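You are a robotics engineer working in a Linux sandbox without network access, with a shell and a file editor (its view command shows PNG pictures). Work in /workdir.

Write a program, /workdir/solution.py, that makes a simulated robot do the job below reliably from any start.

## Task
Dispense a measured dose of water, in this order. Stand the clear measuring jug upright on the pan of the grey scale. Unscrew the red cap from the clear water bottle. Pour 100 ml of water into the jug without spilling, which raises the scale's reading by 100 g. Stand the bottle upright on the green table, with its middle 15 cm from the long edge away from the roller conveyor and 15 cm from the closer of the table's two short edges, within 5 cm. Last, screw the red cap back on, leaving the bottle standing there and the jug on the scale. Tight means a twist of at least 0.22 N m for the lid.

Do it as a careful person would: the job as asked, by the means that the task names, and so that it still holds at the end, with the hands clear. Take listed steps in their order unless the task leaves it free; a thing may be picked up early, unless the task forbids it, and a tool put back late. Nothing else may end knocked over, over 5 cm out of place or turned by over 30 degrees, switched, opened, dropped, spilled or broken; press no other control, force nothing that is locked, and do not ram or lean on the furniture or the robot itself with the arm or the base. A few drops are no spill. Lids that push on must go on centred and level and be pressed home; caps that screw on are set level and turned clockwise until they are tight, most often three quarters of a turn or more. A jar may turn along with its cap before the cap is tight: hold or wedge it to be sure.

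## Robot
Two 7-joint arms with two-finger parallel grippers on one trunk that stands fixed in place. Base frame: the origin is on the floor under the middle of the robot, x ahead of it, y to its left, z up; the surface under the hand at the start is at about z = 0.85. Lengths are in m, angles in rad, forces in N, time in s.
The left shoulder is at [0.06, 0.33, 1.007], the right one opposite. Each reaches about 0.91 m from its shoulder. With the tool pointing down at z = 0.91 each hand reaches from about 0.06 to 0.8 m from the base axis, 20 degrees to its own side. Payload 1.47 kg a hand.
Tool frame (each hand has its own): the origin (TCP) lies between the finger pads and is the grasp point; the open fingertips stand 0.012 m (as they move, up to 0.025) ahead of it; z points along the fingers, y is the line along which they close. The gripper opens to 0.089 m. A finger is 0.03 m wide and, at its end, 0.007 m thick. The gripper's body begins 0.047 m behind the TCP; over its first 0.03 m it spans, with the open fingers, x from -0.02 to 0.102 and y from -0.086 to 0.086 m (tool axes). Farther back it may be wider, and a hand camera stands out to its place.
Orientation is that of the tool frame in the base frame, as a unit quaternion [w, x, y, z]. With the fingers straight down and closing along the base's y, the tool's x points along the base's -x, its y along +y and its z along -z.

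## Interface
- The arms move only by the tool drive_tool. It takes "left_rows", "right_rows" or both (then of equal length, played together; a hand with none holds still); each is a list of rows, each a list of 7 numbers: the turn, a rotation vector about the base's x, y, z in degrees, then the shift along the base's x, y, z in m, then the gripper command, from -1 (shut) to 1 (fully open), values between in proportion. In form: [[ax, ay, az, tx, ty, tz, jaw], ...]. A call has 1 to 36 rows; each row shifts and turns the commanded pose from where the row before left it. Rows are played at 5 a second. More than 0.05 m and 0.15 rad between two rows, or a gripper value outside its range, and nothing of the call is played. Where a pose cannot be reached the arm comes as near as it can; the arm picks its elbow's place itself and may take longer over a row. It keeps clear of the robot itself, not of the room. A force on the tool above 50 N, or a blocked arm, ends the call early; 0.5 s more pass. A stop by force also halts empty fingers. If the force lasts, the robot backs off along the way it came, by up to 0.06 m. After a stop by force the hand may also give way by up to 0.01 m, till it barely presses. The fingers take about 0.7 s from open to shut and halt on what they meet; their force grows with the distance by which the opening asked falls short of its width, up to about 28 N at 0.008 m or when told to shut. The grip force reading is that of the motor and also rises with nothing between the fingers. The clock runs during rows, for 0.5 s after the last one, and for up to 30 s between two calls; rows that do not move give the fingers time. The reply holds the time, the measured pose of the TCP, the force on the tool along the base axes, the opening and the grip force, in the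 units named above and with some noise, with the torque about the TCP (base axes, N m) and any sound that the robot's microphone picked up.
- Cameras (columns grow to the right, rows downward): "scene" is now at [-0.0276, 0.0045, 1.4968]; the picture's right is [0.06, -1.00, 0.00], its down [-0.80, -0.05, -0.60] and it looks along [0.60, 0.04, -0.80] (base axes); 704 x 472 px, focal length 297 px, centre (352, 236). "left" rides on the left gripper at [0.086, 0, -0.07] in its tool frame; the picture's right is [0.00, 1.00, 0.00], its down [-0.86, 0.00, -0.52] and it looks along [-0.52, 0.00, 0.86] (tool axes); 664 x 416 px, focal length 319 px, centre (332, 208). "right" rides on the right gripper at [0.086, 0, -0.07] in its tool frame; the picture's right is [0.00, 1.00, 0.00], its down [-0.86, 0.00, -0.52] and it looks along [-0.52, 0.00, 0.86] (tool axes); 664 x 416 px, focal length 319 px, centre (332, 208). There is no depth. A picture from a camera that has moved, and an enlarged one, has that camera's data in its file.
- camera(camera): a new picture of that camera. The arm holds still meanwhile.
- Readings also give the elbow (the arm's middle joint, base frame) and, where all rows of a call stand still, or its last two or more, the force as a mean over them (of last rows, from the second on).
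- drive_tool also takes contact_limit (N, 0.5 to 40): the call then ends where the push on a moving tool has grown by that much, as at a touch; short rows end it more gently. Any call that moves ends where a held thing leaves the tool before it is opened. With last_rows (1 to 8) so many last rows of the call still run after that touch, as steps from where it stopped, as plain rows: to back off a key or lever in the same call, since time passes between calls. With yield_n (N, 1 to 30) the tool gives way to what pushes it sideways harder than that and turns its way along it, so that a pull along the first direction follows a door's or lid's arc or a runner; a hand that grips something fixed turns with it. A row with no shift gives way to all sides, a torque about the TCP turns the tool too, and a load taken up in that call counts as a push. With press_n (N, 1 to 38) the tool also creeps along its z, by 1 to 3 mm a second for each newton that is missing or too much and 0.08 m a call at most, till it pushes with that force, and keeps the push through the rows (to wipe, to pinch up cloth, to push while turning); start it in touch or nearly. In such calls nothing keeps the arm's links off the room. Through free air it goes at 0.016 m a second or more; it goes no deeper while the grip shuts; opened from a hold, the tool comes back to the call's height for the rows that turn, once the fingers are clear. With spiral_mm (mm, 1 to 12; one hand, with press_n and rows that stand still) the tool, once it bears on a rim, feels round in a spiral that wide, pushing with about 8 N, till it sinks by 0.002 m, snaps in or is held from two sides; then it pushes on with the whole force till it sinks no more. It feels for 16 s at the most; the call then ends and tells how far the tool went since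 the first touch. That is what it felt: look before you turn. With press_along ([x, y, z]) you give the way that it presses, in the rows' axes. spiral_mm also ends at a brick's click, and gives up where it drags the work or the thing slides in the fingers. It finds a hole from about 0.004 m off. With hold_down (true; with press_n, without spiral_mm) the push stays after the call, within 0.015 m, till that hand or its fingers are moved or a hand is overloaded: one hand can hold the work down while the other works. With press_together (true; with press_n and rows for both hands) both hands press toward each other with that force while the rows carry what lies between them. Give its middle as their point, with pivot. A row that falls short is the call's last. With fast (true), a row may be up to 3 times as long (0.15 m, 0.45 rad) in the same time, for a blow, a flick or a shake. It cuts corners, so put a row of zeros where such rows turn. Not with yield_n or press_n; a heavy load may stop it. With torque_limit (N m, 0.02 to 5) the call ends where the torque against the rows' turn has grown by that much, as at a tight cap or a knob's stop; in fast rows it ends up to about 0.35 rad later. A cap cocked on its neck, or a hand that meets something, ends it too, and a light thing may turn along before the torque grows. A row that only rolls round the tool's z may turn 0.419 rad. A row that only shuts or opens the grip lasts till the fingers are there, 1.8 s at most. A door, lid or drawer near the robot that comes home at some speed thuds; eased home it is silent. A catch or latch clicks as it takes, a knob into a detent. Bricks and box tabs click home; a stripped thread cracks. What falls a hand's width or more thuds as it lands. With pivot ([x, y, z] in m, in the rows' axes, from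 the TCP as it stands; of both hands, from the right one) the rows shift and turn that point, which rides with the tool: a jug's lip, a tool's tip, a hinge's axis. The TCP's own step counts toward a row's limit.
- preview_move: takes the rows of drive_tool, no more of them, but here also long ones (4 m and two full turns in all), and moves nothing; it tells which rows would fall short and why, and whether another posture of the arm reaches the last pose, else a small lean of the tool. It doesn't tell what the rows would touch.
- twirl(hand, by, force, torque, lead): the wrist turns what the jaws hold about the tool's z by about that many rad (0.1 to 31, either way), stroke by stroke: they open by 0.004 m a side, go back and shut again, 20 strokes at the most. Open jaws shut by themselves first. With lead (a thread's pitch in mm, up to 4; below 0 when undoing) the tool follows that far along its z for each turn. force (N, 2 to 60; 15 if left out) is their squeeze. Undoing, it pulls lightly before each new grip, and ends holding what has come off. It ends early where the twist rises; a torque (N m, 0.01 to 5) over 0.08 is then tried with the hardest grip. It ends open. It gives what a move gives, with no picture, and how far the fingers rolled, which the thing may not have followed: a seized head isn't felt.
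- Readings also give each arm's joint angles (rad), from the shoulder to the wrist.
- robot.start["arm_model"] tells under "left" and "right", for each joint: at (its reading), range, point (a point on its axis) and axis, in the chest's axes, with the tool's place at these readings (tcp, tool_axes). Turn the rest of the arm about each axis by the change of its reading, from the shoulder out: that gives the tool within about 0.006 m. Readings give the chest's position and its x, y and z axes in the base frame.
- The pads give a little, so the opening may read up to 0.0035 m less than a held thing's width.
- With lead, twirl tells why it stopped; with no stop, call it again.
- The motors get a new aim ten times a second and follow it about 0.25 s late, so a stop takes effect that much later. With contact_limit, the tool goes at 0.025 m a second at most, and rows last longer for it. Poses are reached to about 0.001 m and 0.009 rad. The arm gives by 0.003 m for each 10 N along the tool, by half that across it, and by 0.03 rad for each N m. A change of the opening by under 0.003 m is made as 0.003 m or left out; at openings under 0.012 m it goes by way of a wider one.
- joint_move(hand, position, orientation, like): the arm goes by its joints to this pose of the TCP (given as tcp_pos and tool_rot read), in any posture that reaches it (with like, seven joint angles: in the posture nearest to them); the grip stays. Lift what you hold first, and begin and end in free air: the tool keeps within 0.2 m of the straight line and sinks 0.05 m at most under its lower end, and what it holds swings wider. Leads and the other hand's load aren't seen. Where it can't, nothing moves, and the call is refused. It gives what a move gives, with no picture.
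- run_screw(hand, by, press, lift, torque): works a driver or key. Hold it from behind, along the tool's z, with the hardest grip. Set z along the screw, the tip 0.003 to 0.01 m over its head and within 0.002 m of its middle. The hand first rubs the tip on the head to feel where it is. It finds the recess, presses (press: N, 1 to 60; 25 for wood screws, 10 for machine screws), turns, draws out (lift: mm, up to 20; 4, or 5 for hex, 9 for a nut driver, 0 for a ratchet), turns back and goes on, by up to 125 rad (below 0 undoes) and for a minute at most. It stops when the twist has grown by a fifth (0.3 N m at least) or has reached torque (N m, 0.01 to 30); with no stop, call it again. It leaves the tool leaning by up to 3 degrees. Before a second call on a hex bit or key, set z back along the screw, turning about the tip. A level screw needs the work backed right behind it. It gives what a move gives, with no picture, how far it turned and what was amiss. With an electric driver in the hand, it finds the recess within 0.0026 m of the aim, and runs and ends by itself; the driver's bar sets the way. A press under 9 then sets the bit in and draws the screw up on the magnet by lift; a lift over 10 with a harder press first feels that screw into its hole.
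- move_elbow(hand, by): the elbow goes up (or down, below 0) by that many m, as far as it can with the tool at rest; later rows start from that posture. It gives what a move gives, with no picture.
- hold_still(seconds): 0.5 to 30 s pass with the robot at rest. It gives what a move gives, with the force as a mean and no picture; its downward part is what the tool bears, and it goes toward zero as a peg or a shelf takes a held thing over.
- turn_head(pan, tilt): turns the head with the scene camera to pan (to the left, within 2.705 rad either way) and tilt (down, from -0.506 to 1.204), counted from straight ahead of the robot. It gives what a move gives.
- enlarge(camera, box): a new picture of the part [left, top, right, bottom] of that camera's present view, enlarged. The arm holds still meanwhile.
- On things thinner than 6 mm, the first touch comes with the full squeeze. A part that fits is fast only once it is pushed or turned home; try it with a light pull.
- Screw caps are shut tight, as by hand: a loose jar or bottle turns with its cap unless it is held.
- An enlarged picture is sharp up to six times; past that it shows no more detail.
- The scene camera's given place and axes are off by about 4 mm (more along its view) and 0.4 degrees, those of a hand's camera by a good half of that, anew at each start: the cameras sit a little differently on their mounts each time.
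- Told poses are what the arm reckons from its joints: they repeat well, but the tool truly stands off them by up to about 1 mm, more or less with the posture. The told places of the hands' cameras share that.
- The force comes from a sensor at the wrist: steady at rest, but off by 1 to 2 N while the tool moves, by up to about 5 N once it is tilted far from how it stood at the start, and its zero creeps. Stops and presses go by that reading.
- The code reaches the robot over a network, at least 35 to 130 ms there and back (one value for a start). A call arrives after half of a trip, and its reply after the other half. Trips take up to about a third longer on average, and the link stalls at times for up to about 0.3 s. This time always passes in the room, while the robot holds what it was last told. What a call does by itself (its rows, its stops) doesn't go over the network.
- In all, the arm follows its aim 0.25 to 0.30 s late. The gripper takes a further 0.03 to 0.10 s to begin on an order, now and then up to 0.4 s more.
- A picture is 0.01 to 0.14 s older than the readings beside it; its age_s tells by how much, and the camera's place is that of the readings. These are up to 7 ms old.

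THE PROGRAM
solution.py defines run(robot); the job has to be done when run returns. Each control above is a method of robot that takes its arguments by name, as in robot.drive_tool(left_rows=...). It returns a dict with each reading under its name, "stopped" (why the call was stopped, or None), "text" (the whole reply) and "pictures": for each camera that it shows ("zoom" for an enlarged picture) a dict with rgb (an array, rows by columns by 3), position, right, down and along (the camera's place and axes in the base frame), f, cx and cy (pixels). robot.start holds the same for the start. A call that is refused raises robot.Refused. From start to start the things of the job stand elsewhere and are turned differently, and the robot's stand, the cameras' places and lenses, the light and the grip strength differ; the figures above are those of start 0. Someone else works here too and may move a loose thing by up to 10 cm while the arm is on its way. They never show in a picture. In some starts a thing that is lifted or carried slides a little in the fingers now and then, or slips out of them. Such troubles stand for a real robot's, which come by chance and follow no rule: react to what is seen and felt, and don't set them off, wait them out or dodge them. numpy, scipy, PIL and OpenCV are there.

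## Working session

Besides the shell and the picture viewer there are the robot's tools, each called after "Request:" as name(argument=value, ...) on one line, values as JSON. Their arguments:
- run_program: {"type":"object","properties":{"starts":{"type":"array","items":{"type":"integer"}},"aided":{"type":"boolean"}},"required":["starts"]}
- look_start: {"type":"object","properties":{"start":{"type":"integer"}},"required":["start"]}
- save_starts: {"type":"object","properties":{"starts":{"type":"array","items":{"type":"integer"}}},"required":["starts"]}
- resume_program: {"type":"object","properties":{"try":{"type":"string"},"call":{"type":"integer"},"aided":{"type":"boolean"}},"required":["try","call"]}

Start 0 reads:
time_s: 0.0
left_tcp_pos: [0.3712, 0.1244, 1.2301]
left_tool_rot: [0.0, 0.0, 1.0, 0.0]
left_ft_force: [0.0, 0.0, 0.0]
left_ft_torque: [0.0, 0.0, 0.0]
left_grip_width: 0.0888
left_grip_force: 0.2
left_joint angles: [0.857, -0.213, -0.218, 1.487, -0.047, 1.862, -2.512]
left_elbow: [0.0611, 0.347, 1.304]
right_tcp_pos: [0.3432, -0.1881, 1.2564]
right_tool_rot: [0.001, 0.0, 1.0, 0.0]
right_ft_force: [0.0, 0.0, 0.0]
right_ft_torque: [0.0, 0.0, 0.0]
right_grip_width: 0.0888
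right_grip_force: 0.1
right_joint angles: [1.234, -0.405, -0.485, 1.508, -0.202, 1.988, -2.442]
right_elbow: [0.0589, -0.407, 1.2951]
chest position: [0.0, 0.0, 1.0069]
chest axes: [[1.0, 0.0, 0.0], [0.0, 1.0, 0.0], [0.0, 0.0, 1.0]]
head pan, tilt: [0.061, 0.93]
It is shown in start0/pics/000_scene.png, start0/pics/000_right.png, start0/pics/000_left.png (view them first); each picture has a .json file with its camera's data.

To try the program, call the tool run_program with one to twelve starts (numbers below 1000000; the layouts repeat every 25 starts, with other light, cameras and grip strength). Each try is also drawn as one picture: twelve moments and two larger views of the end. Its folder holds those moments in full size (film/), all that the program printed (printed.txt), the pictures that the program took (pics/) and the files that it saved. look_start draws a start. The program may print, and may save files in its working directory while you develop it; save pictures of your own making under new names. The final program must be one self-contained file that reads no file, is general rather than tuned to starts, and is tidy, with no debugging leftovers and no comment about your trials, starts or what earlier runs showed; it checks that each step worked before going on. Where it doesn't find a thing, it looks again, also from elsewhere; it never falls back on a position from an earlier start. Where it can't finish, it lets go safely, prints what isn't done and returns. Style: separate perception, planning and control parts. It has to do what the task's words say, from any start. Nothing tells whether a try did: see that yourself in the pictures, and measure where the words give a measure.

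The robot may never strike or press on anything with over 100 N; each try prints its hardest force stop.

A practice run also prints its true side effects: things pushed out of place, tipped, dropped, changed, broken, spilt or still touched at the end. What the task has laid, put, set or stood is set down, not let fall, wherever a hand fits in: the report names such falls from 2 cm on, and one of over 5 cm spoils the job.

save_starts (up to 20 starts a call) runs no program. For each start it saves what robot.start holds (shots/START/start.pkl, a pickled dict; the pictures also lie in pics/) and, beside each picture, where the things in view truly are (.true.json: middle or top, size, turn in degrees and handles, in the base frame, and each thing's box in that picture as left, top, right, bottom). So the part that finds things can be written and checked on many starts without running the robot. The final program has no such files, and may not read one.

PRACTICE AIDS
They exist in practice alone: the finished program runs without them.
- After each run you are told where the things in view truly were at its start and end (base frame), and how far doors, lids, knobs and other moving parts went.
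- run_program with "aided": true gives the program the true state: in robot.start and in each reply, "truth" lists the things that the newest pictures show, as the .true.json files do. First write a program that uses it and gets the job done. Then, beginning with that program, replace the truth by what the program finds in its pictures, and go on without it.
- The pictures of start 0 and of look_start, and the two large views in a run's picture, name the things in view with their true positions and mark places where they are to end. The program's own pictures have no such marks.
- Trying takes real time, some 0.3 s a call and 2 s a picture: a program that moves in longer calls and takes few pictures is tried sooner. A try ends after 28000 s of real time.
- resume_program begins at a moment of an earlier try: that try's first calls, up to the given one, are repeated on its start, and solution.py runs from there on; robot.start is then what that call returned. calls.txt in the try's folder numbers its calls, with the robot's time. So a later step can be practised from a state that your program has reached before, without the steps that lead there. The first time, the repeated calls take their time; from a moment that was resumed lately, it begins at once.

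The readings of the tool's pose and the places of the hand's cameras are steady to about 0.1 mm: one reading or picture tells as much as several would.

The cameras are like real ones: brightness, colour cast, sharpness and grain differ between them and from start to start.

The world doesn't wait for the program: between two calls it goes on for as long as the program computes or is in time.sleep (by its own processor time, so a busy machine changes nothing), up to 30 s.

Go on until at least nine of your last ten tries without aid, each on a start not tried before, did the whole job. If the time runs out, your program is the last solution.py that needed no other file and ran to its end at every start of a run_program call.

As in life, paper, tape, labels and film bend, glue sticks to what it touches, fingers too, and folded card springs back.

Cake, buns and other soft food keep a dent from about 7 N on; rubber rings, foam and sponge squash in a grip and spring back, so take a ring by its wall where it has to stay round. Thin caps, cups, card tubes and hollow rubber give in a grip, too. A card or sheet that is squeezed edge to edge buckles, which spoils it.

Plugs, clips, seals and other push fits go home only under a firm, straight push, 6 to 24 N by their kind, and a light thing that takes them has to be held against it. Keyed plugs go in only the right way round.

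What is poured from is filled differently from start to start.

```bash
cd /workdir; ls -laR . | head -50; cat start0/pics/*.json; python3 -c "import sys; print(sys.version)"; nproc; free -g
```

```text
.:
total 16
drwxr-xr-x  4 agent agent 4096 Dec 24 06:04 .
drwxr-xr-x 22 root  root  4096 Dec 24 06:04 ..
drwxr-xr-x  2 agent agent 4096 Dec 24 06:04 pics
drwxr-xr-x  3 agent agent 4096 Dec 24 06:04 start0

./pics:
total 8
drwxr-xr-x 2 agent agent 4096 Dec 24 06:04 .
drwxr-xr-x 4 agent agent 4096 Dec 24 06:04 ..

./start0:
total 12
drwxr-xr-x 3 agent agent 4096 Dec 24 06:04 .
drwxr-xr-x 4 agent agent 4096 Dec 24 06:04 ..
drwxr-xr-x 2 agent agent 4096 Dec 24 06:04 pics

./start0/pics:
total 1268
drwxr-xr-x 2 agent agent   4096 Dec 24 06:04 .
drwxr-xr-x 3 agent agent   4096 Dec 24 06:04 ..
-rw-r--r-- 1 agent agent    195 Jan  1  1970 000_left.json
-rw-r--r-- 1 agent agent 382932 Jan  1  1970 000_left.png
-rw-r--r-- 1 agent agent    194 Jan  1  1970 000_right.json
-rw-r--r-- 1 agent agent 394710 Jan  1  1970 000_right.png
-rw-r--r-- 1 agent agent    198 Jan  1  1970 000_scene.json
-rw-r--r-- 1 agent agent 494468 Jan  1  1970 000_scene.png
{"position": [0.2853, 0.1248, 1.3007], "right": [0.0004, 1.0, -0.0009], "down": [0.8566, 0.0001, 0.5161], "along": [0.5161, -0.001, -0.8566], "f": 319.4, "cx": 332.0, "cy": 208.0, "age_s": 0.035}{"position": [0.2573, -0.1878, 1.3262], "right": [0.0, 1.0, -0.0002], "down": [0.8559, 0.0001, 0.5172], "along": [0.5172, -0.0002, -0.8559], "f": 319.4, "cx": 332.0, "cy": 208.0, "age_s": 0.031}{"position": [-0.0276, 0.0045, 1.4968], "right": [0.0609, -0.9981, 0.0], "down": [-0.8008, -0.0488, -0.597], "along": [0.5959, 0.0363, -0.8023], "f": 296.8, "cx": 352.0, "cy": 236.0, "age_s": 0.021}3.13.15 (main, Aug  5 2026, 12:25:43) [GCC 15.3.0]
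2
               total        used        free      shared  buff/cache   available
Mem:               3           0           3           0           0           3
Swap:              0           0           0
```

View /workdir/start0/pics/000_scene.png

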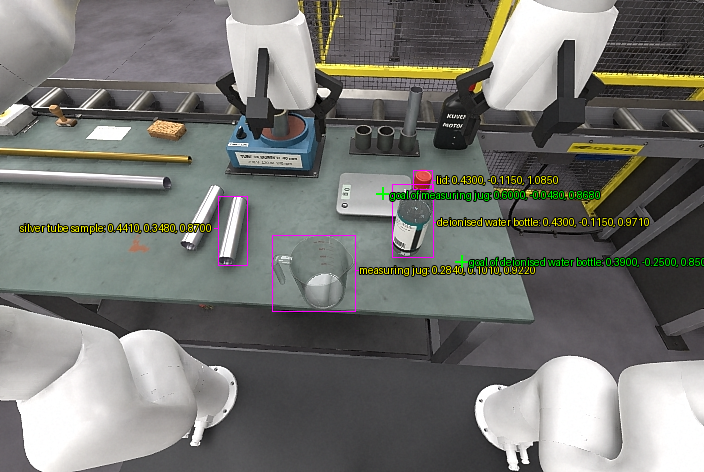

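View /workdir/start0/pics/000_right.png

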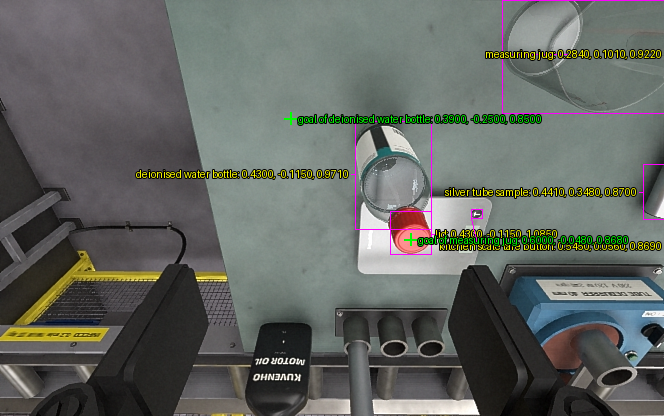

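View /workdir/start0/pics/000_left.png

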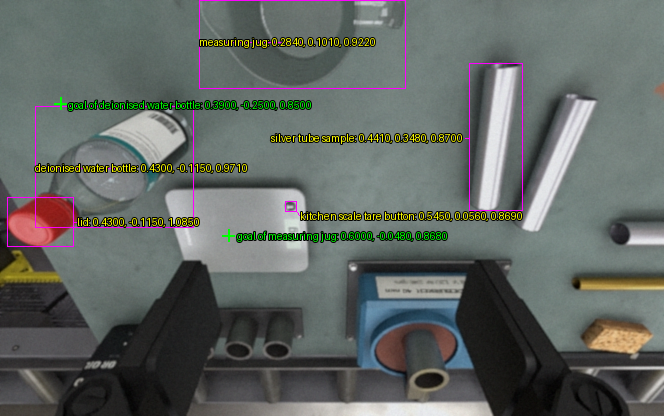

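Request:
save_starts(starts=[0,1,2,3,4,5,6,7,8,9,10,11,12,13,14,15,16,17,18,19])

```text
shots/0: start.pkl, pics/000_scene.true.json, pics/000_right.true.json, pics/000_left.true.json
shots/1: start.pkl, pics/000_scene.true.json, pics/000_right.true.json, pics/000_left.true.json
shots/2: start.pkl, pics/000_scene.true.json, pics/000_right.true.json, pics/000_left.true.json
shots/3: start.pkl, pics/000_scene.true.json, pics/000_right.true.json, pics/000_left.true.json
shots/4: start.pkl, pics/000_scene.true.json, pics/000_right.true.json, pics/000_left.true.json
shots/5: start.pkl, pics/000_scene.true.json, pics/000_right.true.json, pics/000_left.true.json
shots/6: start.pkl, pics/000_scene.true.json, pics/000_right.true.json, pics/000_left.true.json
shots/7: start.pkl, pics/000_scene.true.json, pics/000_right.true.json, pics/000_left.true.json
shots/8: start.pkl, pics/000_scene.true.json, pics/000_right.true.json, pics/000_left.true.json
shots/9: start.pkl, pics/000_scene.true.json, pics/000_right.true.json, pics/000_left.true.json
shots/10: start.pkl, pics/000_scene.true.json, pics/000_right.true.json, pics/000_left.true.json
shots/11: start.pkl, pics/000_scene.true.json, pics/000_right.true.json, pics/000_left.true.json
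shots/12: start.pkl, pics/000_scene.true.json, pics/000_right.true.json, pics/000_left.true.json
shots/13: start.pkl, pics/000_scene.true.json, pics/000_right.true.json, pics/000_left.true.json
shots/14: start.pkl, pics/000_scene.true.json, pics/000_right.true.json, pics/000_left.true.json
shots/15: start.pkl, pics/000_scene.true.json, pics/000_right.true.json, pics/000_left.true.json
shots/16: start.pkl, pics/000_scene.true.json, pics/000_right.true.json, pics/000_left.true.json
shots/17: start.pkl, pics/000_scene.true.json, pics/000_right.true.json, pics/000_left.true.json
shots/18: start.pkl, pics/000_scene.true.json, pics/000_right.true.json, pics/000_left.true.json
shots/19: start.pkl, pics/000_scene.true.json, pics/000_right.true.json, pics/000_left.true.json
```

Request:
save_starts(starts=[20,21,22,23,24])

```text
shots/20: start.pkl, pics/000_scene.true.json, pics/000_right.true.json, pics/000_left.true.json
shots/21: start.pkl, pics/000_scene.true.json, pics/000_right.true.json, pics/000_left.true.json
shots/22: start.pkl, pics/000_scene.true.json, pics/000_right.true.json, pics/000_left.true.json
shots/23: start.pkl, pics/000_scene.true.json, pics/000_right.true.json, pics/000_left.true.json
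shots/24: start.pkl, pics/000_scene.true.json, pics/000_right.true.json, pics/000_left.true.json
```

```bash
cd /workdir; ls shots/0/pics; cat shots/0/pics/000_scene.true.json; echo; cat shots/0/pics/000_right.true.json; echo; python3 -c "
import pickle
d=pickle.load(open('shots/0/start.pkl','rb'))
for k,v in d.items():
    if k=='pictures':
        for c,p in v.items(): print(c,{a:(b if a!='rgb' else b.shape) for a,b in p.items()})
    else: print(k,repr(v))
"; pip list 2>/dev/null
```

```text
000_left.json
000_left.png
000_left.true.json
000_right.json
000_right.png
000_right.true.json
000_scene.json
000_scene.png
000_scene.true.json
{"time_s": 0.0, "things": [{"name": "measuring jug", "centre": [0.284, 0.101, 0.922], "size": [0.173, 0.12, 0.145], "yaw": 89.0, "tilt": 0, "foot_top_z": [0.85, 0.995], "handles": [[0.286, 0.181, 0.93]], "box": [272, 235, 355, 311]}, {"name": "kitchen scale pan", "top": [0.6, -0.048, 0.868], "size": [0.146, 0.14], "yaw": 180.0}, {"name": "deionised water bottle", "centre": [0.43, -0.115, 0.971], "size": [0.076, 0.076, 0.243], "yaw": 109.0, "tilt": 0, "foot_top_z": [0.85, 1.093], "box": [392, 184, 433, 257]}, {"name": "deburring table", "top": [0.4, 0.08, 0.85], "size": [0.26, 0.84], "yaw": -180.0}, {"name": "lid", "centre": [0.43, -0.115, 1.085], "size": [0.035, 0.035, 0.022], "yaw": 109.0, "tilt": 0, "foot_top_z": [1.074, 1.096], "box": [413, 170, 432, 189]}, {"name": "kitchen scale tare button", "centre": [0.545, 0.056, 0.869], "handles": [[0.545, 0.056, 0.871]], "moves": "slides", "axis": [0.0, 0.0, -1.0], "now": -0.0, "shut_open": [0.0, 0.002]}, {"name": "silver tube sample", "centre": [0.441, 0.348, 0.87], "size": [0.04, 0.04, 0.2], "yaw": -83.0, "tilt": 90, "foot_top_z": [0.85, 0.89], "box": [218, 196, 247, 265]}]}
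{"time_s": 0.0, "things": [{"name": "measuring jug", "centre": [0.284, 0.101, 0.922], "size": [0.173, 0.12, 0.145], "yaw": 89.0, "tilt": 0, "foot_top_z": [0.85, 0.995], "handles": [[0.286, 0.181, 0.93]], "box": [502, 0, 664, 113]}, {"name": "kitchen scale pan", "top": [0.6, -0.048, 0.868], "size": [0.146, 0.14], "yaw": 180.0}, {"name": "deionised water bottle", "centre": [0.43, -0.115, 0.971], "size": [0.076, 0.076, 0.243], "yaw": 109.0, "tilt": 0, "foot_top_z": [0.85, 1.093], "box": [355, 121, 431, 229]}, {"name": "deburring table", "top": [0.4, 0.08, 0.85], "size": [0.26, 0.84], "yaw": -180.0}, {"name": "lid", "centre": [0.43, -0.115, 1.085], "size": [0.035, 0.035, 0.022], "yaw": 109.0, "tilt": 0, "foot_top_z": [1.074, 1.096], "box": [390, 211, 431, 254]}, {"name": "kitchen scale tare button", "centre": [0.545, 0.056, 0.869], "handles": [[0.545, 0.056, 0.871]], "moves": "slides", "axis": [0.0, 0.0, -1.0], "now": -0.0, "shut_open": [0.0, 0.002], "box": [471, 209, 482, 218]}, {"name": "silver tube sample", "centre": [0.441, 0.348, 0.87], "size": [0.04, 0.04, 0.2], "yaw": -83.0, "tilt": 90, "foot_top_z": [0.85, 0.89], "box": [643, 164, 664, 219]}]}
stopped None
text 'time_s: 0.0\nleft_tcp_pos: [0.3712, 0.1244, 1.2301]\nleft_tool_rot: [0.0, 0.0, 1.0, 0.0]\nleft_ft_force: [0.0, 0.0, 0.0]\nleft_ft_torque: [0.0, 0.0, 0.0]\nleft_grip_width: 0.0888\nleft_grip_force: 0.2\nleft_joint angles: [0.857, -0.213, -0.218, 1.487, -0.047, 1.862, -2.512]\nleft_elbow: [0.0611, 0.347, 1.304]\nright_tcp_pos: [0.3432, -0.1881, 1.2564]\nright_tool_rot: [0.001, 0.0, 1.0, 0.0]\nright_ft_force: [0.0, 0.0, 0.0]\nright_ft_torque: [0.0, 0.0, 0.0]\nright_grip_width: 0.0888\nright_grip_force: 0.1\nright_joint angles: [1.234, -0.405, -0.485, 1.508, -0.202, 1.988, -2.442]\nright_elbow: [0.0589, -0.407, 1.2951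]\nchest position: [0.0, 0.0, 1.0069]\nchest axes: [[1.0, 0.0, 0.0], [0.0, 1.0, 0.0], [0.0, 0.0, 1.0]]\nhead pan, tilt: [0.061, 0.93]'
time_s 0.0
left_tcp_pos [0.3712, 0.1244, 1.2301]
left_tool_rot [0.0, 0.0, 1.0, 0.0]
left_ft_force [0.0, 0.0, 0.0]
left_ft_torque [0.0, 0.0, 0.0]
left_grip_width 0.0888
left_grip_force 0.2
left_joint angles [0.857, -0.213, -0.218, 1.487, -0.047, 1.862, -2.512]
left_elbow [0.0611, 0.347, 1.304]
right_tcp_pos [0.3432, -0.1881, 1.2564]
right_tool_rot [0.001, 0.0, 1.0, 0.0]
right_ft_force [0.0, 0.0, 0.0]
right_ft_torque [0.0, 0.0, 0.0]
right_grip_width 0.0888
right_grip_force 0.1
right_joint angles [1.234, -0.405, -0.485, 1.508, -0.202, 1.988, -2.442]
right_elbow [0.0589, -0.407, 1.2951]
chest position [0.0, 0.0, 1.0069]
chest axes [[1.0, 0.0, 0.0], [0.0, 1.0, 0.0], [0.0, 0.0, 1.0]]
head pan, tilt [0.061, 0.93]
scene {'position': array([-0.0276,  0.0045,  1.4968]), 'right': array([ 0.0609, -0.9981,  0.    ]), 'down': array([-0.8008, -0.0488, -0.597 ]), 'along': array([ 0.5959,  0.0363, -0.8023]), 'f': 296.8, 'cx': 352.0, 'cy': 236.0, 'age_s': 0.021, 'rgb': (472, 704, 3)}
right {'position': array([ 0.2573, -0.1878,  1.3262]), 'right': array([ 0.e+00,  1.e+00, -2.e-04]), 'down': array([8.559e-01, 1.000e-04, 5.172e-01]), 'along': array([ 5.172e-01, -2.000e-04, -8.559e-01]), 'f': 319.4, 'cx': 332.0, 'cy': 208.0, 'age_s': 0.031, 'rgb': (416, 664, 3)}
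left {'position': array([0.2853, 0.1248, 1.3007]), 'right': array([ 4.e-04,  1.e+00, -9.e-04]), 'down': array([8.566e-01, 1.000e-04, 5.161e-01]), 'along': array([ 0.5161, -0.001 , -0.8566]), 'f': 319.4, 'cx': 332.0, 'cy': 208.0, 'age_s': 0.035, 'rgb': (416, 664, 3)}
arm_model {'left': {'at': [0.85731, -0.21363, -0.21782, 1.48754, -0.04765, 1.86262, -2.51118], 'range': [[-3.05433, 3.05433], [-2.02458, 2.05949], [-3.05433, 3.05433], [-0.05236, 3.15905], [-3.05433, 3.05433], [-1.65806, 3.10669], [-3.05433, 3.05433]], 'point': [[0.06, 0.33, 0.0], [0.06, 0.33, 0.0], [0.0193, 0.377, 0.2863], [0.0607, 0.3465, 0.2972], [0.3099, 0.1692, 0.4698], [0.3099, 0.1692, 0.4698], [0.3712, 0.1244, 0.3728]], 'axis': [[0.0, 0.0, -1.0], [0.7561, 0.6545, 0.0], [0.1388, -0.1603, -0.9773], [0.6, 0.7987, -0.0458], [-0.7736, 0.5647, -0.2876], [0.5896, 0.8077, -0.0002], [0.0002, 0.0001, 1.0]], 'slides': [False, False, False, False, False, False, False], 'tcp': [0.3712, 0.1244, 0.223], 'tool_axes': [[-1.0, 0.0001, 0.0002], [0.0001, 1.0, -0.0001], [-0.0002, -0.0001, -1.0]]}, 'right': {'at': [1.23395, -0.40561, -0.48503, 1.50779, -0.20281, 1.98793, -2.44224], 'range': [[-3.05433, 3.05433], [-2.02458, 2.05949], [-3.05433, 3.05433], [-0.05236, 3.15905], [-3.05433, 3.05433], [-1.65806, 3.10669], [-3.05433, 3.05433]], 'point': [[0.06, -0.33, 0.0], [0.06, -0.33, 0.0], [0.0218, -0.4391, 0.2692], [0.059, -0.4069, 0.2876], [0.2849, -0.2372, 0.4961], [0.2849, -0.2372, 0.4961], [0.3431, -0.1882, 0.3991]], 'axis': [[0.0, 0.0, 1.0], [-0.9438, 0.3305, 0.0], [-0.1304, -0.3724, 0.9188], [-0.6934, 0.6967, 0.184], [0.6991, 0.5885, 0.4062], [-0.644, 0.765, -0.0001], [0.0009, 0.0007, -1.0]], 'slides': [False, False, False, False, False, False, False], 'tcp': [0.3432, -0.1881, 0.2493], 'tool_axes': [[-1.0, -0.0004, -0.0009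], [-0.0004, 1.0, 0.0007], [0.0009, 0.0007, -1.0]]}}
```

```bash
cd /workdir; python3 -c "
import json,pickle,numpy as np
for s in range(25):
    T={}
    for c in ['scene','right','left']:
        for t in json.load(open(f'shots/{s}/pics/000_{c}.true.json'))['things']:
            T[t['name']]=t
    d=pickle.load(open(f'shots/{s}/start.pkl','rb'))
    print('---',s,d['left_tcp_pos'],d['right_tcp_pos'],d['chest position'],d['head pan, tilt'],np.round(d['pictures']['scene']['position'],3),d['pictures']['scene']['f'],d['pictures']['left']['f'])
    for n,t in T.items():
        print('   ',n,t.get('centre',t.get('top')),t.get('size'),t.get('yaw'),t.get('foot_top_z'),t.get('handles'))
"
python3 -c "
from PIL import Image
import numpy as np
for k in range(0,25,9):
    ims=[Image.open(f'shots/{s}/pics/000_scene.png').convert('RGB') for s in range(k,min(k+9,25))]
    W,H=ims[0].size
    M=Image.new('RGB',(W*3,H*3))
    for i,im in enumerate(ims): M.paste(im,((i%3)*W,(i//3)*H))
    M.save(f'pics/mont{k}.png')
"; python3 -c "import cv2,scipy,numpy;print(cv2.__version__,scipy.__version__,numpy.__version__)"; python3 -c "import matplotlib"; python3 -c "import torch"; python3 -c "import sklearn"
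```

```text
--- 0 [0.3712, 0.1244, 1.2301] [0.3432, -0.1881, 1.2564] [0.0, 0.0, 1.0069] [0.061, 0.93] [-0.028  0.004  1.497] 296.8 319.4
    measuring jug [0.284, 0.101, 0.922] [0.173, 0.12, 0.145] 89.0 [0.85, 0.995] [[0.286, 0.181, 0.93]]
    kitchen scale pan [0.6, -0.048, 0.868] [0.146, 0.14] 180.0 None None
    deionised water bottle [0.43, -0.115, 0.971] [0.076, 0.076, 0.243] 109.0 [0.85, 1.093] None
    deburring table [0.4, 0.08, 0.85] [0.26, 0.84] -180.0 None None
    lid [0.43, -0.115, 1.085] [0.035, 0.035, 0.022] 109.0 [1.074, 1.096] None
    kitchen scale tare button [0.545, 0.056, 0.869] None None None [[0.545, 0.056, 0.871]]
    silver tube sample [0.441, 0.348, 0.87] [0.04, 0.04, 0.2] -83.0 [0.85, 0.89] None
--- 1 [0.3747, 0.1104, 1.2058] [0.3572, -0.1618, 1.25] [0.0001, -0.0001, 1.007] [0.26, 0.96] [-0.032  0.019  1.495] 365.5 319.4
    measuring jug [0.405, 0.214, 0.922] [0.173, 0.12, 0.145] -88.0 [0.85, 0.995] [[0.408, 0.134, 0.93]]
    kitchen scale pan [0.65, 0.052, 0.868] [0.146, 0.14] 180.0 None None
    deionised water bottle [0.386, -0.193, 0.971] [0.076, 0.076, 0.243] 4.0 [0.85, 1.093] None
    deburring table [0.45, 0.18, 0.85] [0.26, 0.84] -180.0 None None
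    lid [0.386, -0.193, 1.085] [0.035, 0.035, 0.022] 4.0 [1.074, 1.096] None
    kitchen scale tare button [0.595, 0.156, 0.869] None None None [[0.595, 0.156, 0.871]]
    kitchen scale [0.65, 0.07, 0.859] [0.17, 0.22, 0.018] 180.0 [0.85, 0.868] None
--- 2 [0.4579, 0.0653, 1.2057] [0.2866, -0.2671, 1.327] [-0.0001, -0.0001, 1.007] [0.164, 0.794] [-0.021  0.013  1.508] 306.0 319.4
    measuring jug [0.405, 0.158, 0.922] [0.173, 0.12, 0.145] 120.0 [0.85, 0.995] [[0.365, 0.227, 0.93]]
    kitchen scale pan [0.65, -0.048, 0.868] [0.146, 0.14] 180.0 None None
    deionised water bottle [0.457, -0.281, 0.971] [0.076, 0.076, 0.243] 160.0 [0.85, 1.093] None
    deburring table [0.45, 0.08, 0.85] [0.26, 0.84] 180.0 None None
    lid [0.457, -0.281, 1.085] [0.035, 0.035, 0.022] 160.0 [1.074, 1.096] None
    kitchen scale tare button [0.595, 0.056, 0.869] None None None [[0.595, 0.056, 0.871]]
    kitchen scale [0.65, -0.03, 0.859] [0.17, 0.22, 0.018] 180.0 [0.85, 0.868] None
    silver tube sample [0.491, 0.348, 0.87] [0.04, 0.04, 0.2] -83.0 [0.85, 0.89] None
--- 3 [0.2943, 0.1263, 1.272] [0.3013, -0.1083, 1.3013] [-0.0, -0.0, 1.007] [0.284, 0.974] [-0.033  0.02   1.494] 361.4 319.4
    measuring jug [0.497, 0.176, 0.898] [0.173, 0.12, 0.145] 137.0 [0.801, 0.996] [[0.439, 0.22, 0.863]]
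    kitchen scale pan [0.65, 0.002, 0.868] [0.146, 0.14] 180.0 None None
    deionised water bottle [0.441, -0.013, 0.971] [0.076, 0.076, 0.243] -136.0 [0.85, 1.093] None
    deburring table [0.45, 0.13, 0.85] [0.26, 0.84] 180.0 None None
    lid [0.441, -0.013, 1.085] [0.035, 0.035, 0.022] -136.0 [1.074, 1.096] None
--- 4 [0.3081, 0.0884, 1.274] [0.2739, -0.166, 1.2963] [-0.0, 0.0002, 1.007] [0.201, 1.044] [-0.036  0.014  1.489] 273.0 319.4
    measuring jug [0.423, 0.158, 0.922] [0.173, 0.12, 0.145] -60.0 [0.85, 0.995] [[0.463, 0.088, 0.93]]
    kitchen scale pan [0.7, 0.002, 0.868] [0.146, 0.14] 180.0 None None
    deionised water bottle [0.491, -0.1, 0.971] [0.076, 0.076, 0.243] 99.0 [0.85, 1.093] None
    deburring table [0.5, 0.13, 0.85] [0.26, 0.84] 180.0 None None
    lid [0.491, -0.1, 1.085] [0.035, 0.035, 0.022] 99.0 [1.074, 1.096] None
--- 5 [0.316, 0.0501, 1.2309] [0.2758, -0.1621, 1.3037] [0.0001, 0.0, 1.0071] [0.182, 0.801] [-0.02   0.015  1.505] 322.3 319.4
    measuring jug [0.38, 0.174, 0.922] [0.173, 0.12, 0.145] 24.0 [0.85, 0.995] [[0.454, 0.206, 0.93]]
    kitchen scale pan [0.65, 0.002, 0.868] [0.146, 0.14] 180.0 None None
    deionised water bottle [0.458, -0.206, 0.971] [0.076, 0.076, 0.243] 74.0 [0.85, 1.093] None
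    deburring table [0.45, 0.13, 0.85] [0.26, 0.84] 180.0 None None
    lid [0.458, -0.206, 1.085] [0.035, 0.035, 0.022] 74.0 [1.074, 1.096] None
--- 6 [0.3039, 0.1005, 1.2509] [0.3475, -0.1796, 1.206] [-0.0, 0.0, 1.0069] [0.206, 0.911] [-0.028  0.016  1.498] 347.4 319.4
    measuring jug [0.451, 0.164, 0.922] [0.173, 0.12, 0.145] -12.0 [0.85, 0.995] [[0.53, 0.147, 0.93]]
    kitchen scale pan [0.65, 0.052, 0.868] [0.146, 0.14] 180.0 None None
    deionised water bottle [0.48, -0.088, 0.971] [0.076, 0.076, 0.243] -25.0 [0.85, 1.093] None
    deburring table [0.45, 0.18, 0.85] [0.26, 0.84] 180.0 None None
    lid [0.48, -0.088, 1.085] [0.035, 0.035, 0.022] -25.0 [1.074, 1.096] None
--- 7 [0.3611, 0.1511, 1.26] [0.2876, -0.1407, 1.2816] [0.0, -0.0001, 1.0068] [0.185, 0.932] [-0.029  0.014  1.497] 275.1 319.4
    measuring jug [0.582, 0.245, 0.922] [0.173, 0.12, 0.145] -95.0 [0.85, 0.995] [[0.575, 0.165, 0.93]]
    kitchen scale pan [0.65, 0.002, 0.868] [0.146, 0.14] 180.0 None None
    deionised water bottle [0.474, -0.086, 0.971] [0.076, 0.076, 0.243] 178.0 [0.85, 1.093] None
    deburring table [0.45, 0.13, 0.85] [0.26, 0.84] 180.0 None None
    lid [0.474, -0.086, 1.085] [0.035, 0.035, 0.022] 178.0 [1.074, 1.096] None
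--- 8 [0.5294, 0.0658, 1.2067] [0.2422, -0.21, 1.3141] [0.0002, -0.0, 1.0071] [0.209, 0.859] [-0.025  0.016  1.502] 283.1 319.4
    measuring jug [0.385, 0.075, 0.922] [0.173, 0.12, 0.145] 89.0 [0.85, 0.995] [[0.386, 0.155, 0.93]]
    kitchen scale pan [0.6, 0.002, 0.868] [0.146, 0.14] 180.0 None None
    deionised water bottle [0.449, -0.227, 0.971] [0.076, 0.076, 0.243] 60.0 [0.85, 1.093] None
    deburring table [0.4, 0.13, 0.85] [0.26, 0.84] -180.0 None None
    lid [0.449, -0.227, 1.085] [0.035, 0.035, 0.022] 60.0 [1.074, 1.096] None
    kitchen scale tare button [0.545, 0.106, 0.869] None None None [[0.545, 0.106, 0.871]]
    kitchen scale [0.6, 0.02, 0.859] [0.17, 0.22, 0.018] 180.0 [0.85, 0.868] None
    silver tube sample [0.84, -0.085, 0.958] [0.04, 0.04, 0.2] 180.0 [0.858, 1.058] None
    abrasive disc [0.78, 0.315, 0.949] None None None None
--- 9 [0.348, 0.1785, 1.2381] [0.3101, -0.0802, 1.2621] [-0.0, 0.0, 1.007] [0.162, 0.937] [-0.029  0.012  1.496] 324.7 319.4
    measuring jug [0.414, 0.249, 0.922] [0.173, 0.12, 0.145] -140.0 [0.85, 0.995] [[0.352, 0.197, 0.93]]
    kitchen scale pan [0.65, 0.002, 0.868] [0.146, 0.14] 180.0 None None
    deionised water bottle [0.452, 0.013, 0.971] [0.076, 0.076, 0.243] 45.0 [0.85, 1.093] None
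    deburring table [0.45, 0.13, 0.85] [0.26, 0.84] -180.0 None None
    lid [0.452, 0.013, 1.085] [0.035, 0.035, 0.022] 45.0 [1.074, 1.096] None
--- 10 [0.3146, 0.0615, 1.2694] [0.2748, -0.1628, 1.3024] [0.0, -0.0, 1.007] [0.096, 0.937] [-0.028  0.007  1.496] 333.4 319.4
    measuring jug [0.523, 0.226, 0.922] [0.173, 0.12, 0.145] 4.0 [0.85, 0.995] [[0.603, 0.231, 0.93]]
    kitchen scale pan [0.7, -0.048, 0.868] [0.146, 0.14] 180.0 None None
    deionised water bottle [0.494, -0.309, 0.971] [0.076, 0.076, 0.243] -81.0 [0.85, 1.093] None
    deburring table [0.5, 0.08, 0.85] [0.26, 0.84] 180.0 None None
    lid [0.494, -0.309, 1.085] [0.035, 0.035, 0.022] -81.0 [1.074, 1.096] None
--- 11 [0.345, 0.1842, 1.2062] [0.4334, -0.3298, 1.2063] [0.0, -0.0001, 1.0068] [0.145, 0.934] [-0.028  0.011  1.497] 295.1 319.4
    measuring jug [0.398, 0.229, 0.922] [0.173, 0.12, 0.145] -55.0 [0.85, 0.995] [[0.445, 0.164, 0.93]]
    kitchen scale pan [0.65, 0.052, 0.868] [0.146, 0.14] 180.0 None None
    deionised water bottle [0.433, -0.089, 0.971] [0.076, 0.076, 0.243] 61.0 [0.85, 1.093] None
    deburring table [0.45, 0.18, 0.85] [0.26, 0.84] -180.0 None None
    lid [0.433, -0.089, 1.085] [0.035, 0.035, 0.022] 60.0 [1.074, 1.096] None
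    kitchen scale tare button [0.595, 0.156, 0.869] None None None [[0.595, 0.156, 0.871]]
--- 12 [0.3081, 0.0881, 1.2516] [0.3418, -0.1909, 1.2698] [0.0001, -0.0001, 1.0069] [0.372, 0.997] [-0.036  0.026  1.492] 293.1 319.4
    measuring jug [0.429, 0.183, 0.922] [0.173, 0.12, 0.145] 103.0 [0.85, 0.995] [[0.41, 0.261, 0.93]]
    kitchen scale pan [0.65, 0.052, 0.868] [0.146, 0.14] 180.0 None None
    deionised water bottle [0.414, -0.15, 0.971] [0.076, 0.076, 0.243] 124.0 [0.85, 1.093] None
    deburring table [0.45, 0.18, 0.85] [0.26, 0.84] 180.0 None None
    lid [0.414, -0.15, 1.085] [0.035, 0.035, 0.022] 124.0 [1.074, 1.096] None
--- 13 [0.2917, 0.1324, 1.3038] [0.3579, -0.1605, 1.2279] [0.0001, -0.0, 1.0069] [0.4, 0.97] [-0.036  0.028  1.494] 320.6 319.4
    measuring jug [0.455, 0.203, 0.922] [0.173, 0.12, 0.145] -176.0 [0.85, 0.995] [[0.375, 0.198, 0.93]]
    kitchen scale pan [0.65, 0.052, 0.868] [0.146, 0.14] 180.0 None None
    deionised water bottle [0.395, -0.02, 0.971] [0.076, 0.076, 0.243] -77.0 [0.85, 1.093] None
    deburring table [0.45, 0.18, 0.85] [0.26, 0.84] 180.0 None None
    lid [0.395, -0.02, 1.085] [0.035, 0.035, 0.022] -77.0 [1.074, 1.096] None
--- 14 [0.2995, 0.1139, 1.3053] [0.2855, -0.1452, 1.3006] [-0.0001, -0.0001, 1.007] [0.209, 0.738] [-0.02   0.018  1.512] 361.3 319.4
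    measuring jug [0.496, 0.166, 0.922] [0.173, 0.12, 0.145] 48.0 [0.85, 0.995] [[0.55, 0.225, 0.93]]
    kitchen scale pan [0.7, 0.052, 0.868] [0.146, 0.14] 180.0 None None
    deionised water bottle [0.454, -0.219, 0.971] [0.076, 0.076, 0.243] -18.0 [0.85, 1.093] None
    deburring table [0.5, 0.18, 0.85] [0.26, 0.84] 180.0 None None
    lid [0.454, -0.219, 1.085] [0.035, 0.035, 0.022] -18.0 [1.074, 1.096] None
--- 15 [0.3585, 0.1567, 1.253] [0.2781, -0.1588, 1.3098] [0.0001, -0.0, 1.007] [0.302, 0.833] [-0.026  0.024  1.504] 273.0 319.4
    measuring jug [0.492, 0.174, 0.922] [0.173, 0.12, 0.145] 13.0 [0.85, 0.995] [[0.57, 0.193, 0.93]]
    kitchen scale pan [0.6, -0.048, 0.868] [0.146, 0.14] 180.0 None None
    deionised water bottle [0.344, -0.045, 0.971] [0.076, 0.076, 0.243] 95.0 [0.85, 1.093] None
    deburring table [0.4, 0.08, 0.85] [0.26, 0.84] 180.0 None None
    lid [0.344, -0.045, 1.085] [0.035, 0.035, 0.022] 95.0 [1.074, 1.096] None
    silver tube sample [0.441, 0.348, 0.87] [0.04, 0.04, 0.2] -83.0 [0.85, 0.89] None
    kitchen scale tare button [0.545, 0.056, 0.869] None None None [[0.545, 0.056, 0.871]]
--- 16 [0.3197, 0.0223, 1.2056] [0.2473, -0.2035, 1.3075] [-0.0, 0.0001, 1.007] [0.136, 1.026] [-0.034  0.009  1.49 ] 341.9 319.4
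    measuring jug [0.368, 0.047, 0.922] [0.173, 0.12, 0.145] -165.0 [0.85, 0.995] [[0.29, 0.027, 0.93]]
    kitchen scale pan [0.65, 0.002, 0.868] [0.146, 0.14] 180.0 None None
    deionised water bottle [0.426, -0.21, 0.971] [0.076, 0.076, 0.243] 144.0 [0.85, 1.093] None
    deburring table [0.45, 0.13, 0.85] [0.26, 0.84] 180.0 None None
    lid [0.426, -0.21, 1.085] [0.035, 0.035, 0.022] 144.0 [1.074, 1.096] None
    kitchen scale tare button [0.595, 0.106, 0.869] None None None [[0.595, 0.106, 0.871]]
--- 17 [0.368, 0.135, 1.2368] [0.3376, -0.1976, 1.2444] [-0.0001, -0.0, 1.007] [0.276, 0.817] [-0.024  0.022  1.506] 266.5 319.4
    measuring jug [0.35, 0.09, 0.922] [0.173, 0.12, 0.145] -158.0 [0.85, 0.995] [[0.276, 0.06, 0.93]]
    kitchen scale pan [0.6, 0.052, 0.868] [0.146, 0.14] 180.0 None None
    deionised water bottle [0.391, -0.079, 0.971] [0.076, 0.076, 0.243] -58.0 [0.85, 1.093] None
    deburring table [0.4, 0.18, 0.85] [0.26, 0.84] 180.0 None None
    lid [0.391, -0.079, 1.085] [0.035, 0.035, 0.022] -58.0 [1.074, 1.096] None
    kitchen scale tare button [0.545, 0.156, 0.869] None None None [[0.545, 0.156, 0.871]]
    kitchen scale [0.6, 0.07, 0.859] [0.17, 0.22, 0.018] 180.0 [0.85, 0.868] None
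--- 18 [0.3494, 0.1768, 1.2527] [0.3271, -0.3304, 1.2521] [0.0001, -0.0, 1.0071] [0.026, 1.056] [-0.035  0.002  1.488] 266.9 319.4
    measuring jug [0.384, 0.249, 0.922] [0.173, 0.12, 0.145] -168.0 [0.85, 0.995] [[0.305, 0.232, 0.93]]
    kitchen scale pan [0.65, 0.002, 0.868] [0.146, 0.14] 180.0 None None
    deionised water bottle [0.432, -0.128, 0.971] [0.076, 0.076, 0.243] -162.0 [0.85, 1.093] None
    deburring table [0.45, 0.13, 0.85] [0.26, 0.84] -180.0 None None
    lid [0.432, -0.128, 1.085] [0.035, 0.035, 0.022] -162.0 [1.074, 1.096] None
--- 19 [0.3031, 0.1042, 1.2987] [0.3349, -0.2034, 1.2288] [0.0001, 0.0, 1.0071] [0.091, 0.716] [-0.017  0.008  1.514] 280.3 319.4
    measuring jug [0.424, 0.098, 0.922] [0.173, 0.12, 0.145] -125.0 [0.85, 0.995] [[0.378, 0.032, 0.93]]
    kitchen scale pan [0.65, -0.048, 0.868] [0.146, 0.14] 180.0 None None
    deionised water bottle [0.484, -0.147, 0.971] [0.076, 0.076, 0.243] 4.0 [0.85, 1.093] None
    deburring table [0.45, 0.08, 0.85] [0.26, 0.84] 180.0 None None
    lid [0.484, -0.147, 1.085] [0.035, 0.035, 0.022] 4.0 [1.074, 1.096] None
--- 20 [0.306, 0.0954, 1.2524] [0.2708, -0.1712, 1.3234] [0.0, -0.0001, 1.0069] [0.122, 0.702] [-0.017  0.01   1.515] 265.3 319.4
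    measuring jug [0.427, 0.136, 0.922] [0.173, 0.12, 0.145] 27.0 [0.85, 0.995] [[0.499, 0.173, 0.93]]
    kitchen scale pan [0.7, 0.002, 0.868] [0.146, 0.14] 180.0 None None
    deionised water bottle [0.427, -0.219, 0.971] [0.076, 0.076, 0.243] -46.0 [0.85, 1.093] None
    deburring table [0.5, 0.13, 0.85] [0.26, 0.84] 180.0 None None
    lid [0.427, -0.219, 1.085] [0.035, 0.035, 0.022] -46.0 [1.074, 1.096] None
--- 21 [0.3839, 0.0759, 1.2058] [0.3218, -0.2234, 1.2422] [-0.0002, 0.0001, 1.0071] [0.099, 0.761] [-0.019  0.008  1.51 ] 273.6 319.4
    measuring jug [0.407, 0.203, 0.922] [0.173, 0.12, 0.145] -8.0 [0.85, 0.995] [[0.486, 0.191, 0.93]]
    kitchen scale pan [0.65, -0.048, 0.868] [0.146, 0.14] 180.0 None None
    deionised water bottle [0.464, -0.25, 0.971] [0.076, 0.076, 0.243] -15.0 [0.85, 1.093] None
    deburring table [0.45, 0.08, 0.85] [0.26, 0.84] 180.0 None None
    lid [0.464, -0.25, 1.085] [0.035, 0.035, 0.022] -15.0 [1.074, 1.096] None
    kitchen scale tare button [0.595, 0.056, 0.869] None None None [[0.595, 0.056, 0.871]]
    silver tube sample [0.491, 0.348, 0.87] [0.04, 0.04, 0.2] -83.0 [0.85, 0.89] None
    kitchen scale [0.65, -0.03, 0.859] [0.17, 0.22, 0.018] 180.0 [0.85, 0.868] None
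--- 22 [0.3076, 0.0884, 1.2658] [0.3388, -0.1958, 1.2061] [0.0002, -0.0, 1.007] [0.096, 0.775] [-0.02   0.008  1.509] 287.3 319.4
    measuring jug [0.573, 0.248, 0.922] [0.173, 0.12, 0.145] 42.0 [0.85, 0.995] [[0.633, 0.302, 0.93]]
    kitchen scale pan [0.7, 0.002, 0.868] [0.146, 0.14] 180.0 None None
    deionised water bottle [0.531, -0.191, 0.971] [0.076, 0.076, 0.243] 108.0 [0.85, 1.093] None
    deburring table [0.5, 0.13, 0.85] [0.26, 0.84] -180.0 None None
    lid [0.531, -0.191, 1.085] [0.035, 0.035, 0.022] 108.0 [1.074, 1.096] None
--- 23 [0.3026, 0.1054, 1.2779] [0.3356, -0.2006, 1.2672] [0.0, -0.0, 1.007] [0.188, 0.906] [-0.027  0.014  1.499] 350.4 319.4
    measuring jug [0.39, 0.076, 0.922] [0.173, 0.12, 0.145] 147.0 [0.85, 0.995] [[0.322, 0.12, 0.93]]
    kitchen scale pan [0.6, -0.048, 0.868] [0.146, 0.14] 180.0 None None
    deionised water bottle [0.458, -0.1, 0.971] [0.076, 0.076, 0.243] -78.0 [0.85, 1.093] None
    deburring table [0.4, 0.08, 0.85] [0.26, 0.84] 180.0 None None
    lid [0.458, -0.1, 1.085] [0.035, 0.035, 0.022] -78.0 [1.074, 1.096] None
--- 24 [0.3716, 0.124, 1.2375] [0.2901, -0.1357, 1.2731] [0.0002, -0.0001, 1.0071] [0.194, 0.871] [-0.026  0.015  1.501] 333.5 319.4
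    measuring jug [0.428, 0.16, 0.922] [0.173, 0.12, 0.145] 123.0 [0.85, 0.995] [[0.384, 0.227, 0.93]]
    kitchen scale pan [0.7, 0.002, 0.868] [0.146, 0.14] 180.0 None None
    deionised water bottle [0.585, -0.161, 0.971] [0.076, 0.076, 0.243] 134.0 [0.85, 1.093] None
    deburring table [0.5, 0.13, 0.85] [0.26, 0.84] 180.0 None None
    lid [0.585, -0.161, 1.085] [0.035, 0.035, 0.022] 134.0 [1.074, 1.096] None
4.12.0 1.16.1 2.3.5Traceback (most recent call last):
  File "<string>", line 1, in <module>
    import matplotlib
ModuleNotFoundError: No module named 'matplotlib'
Traceback (most recent call last):
  File "<string>", line 1, in <module>
    import torch
ModuleNotFoundError: No module named 'torch'
Traceback (most recent call last):
  File "<string>", line 1, in <module>
    import sklearn
ModuleNotFoundError: No module named 'sklearn'
```

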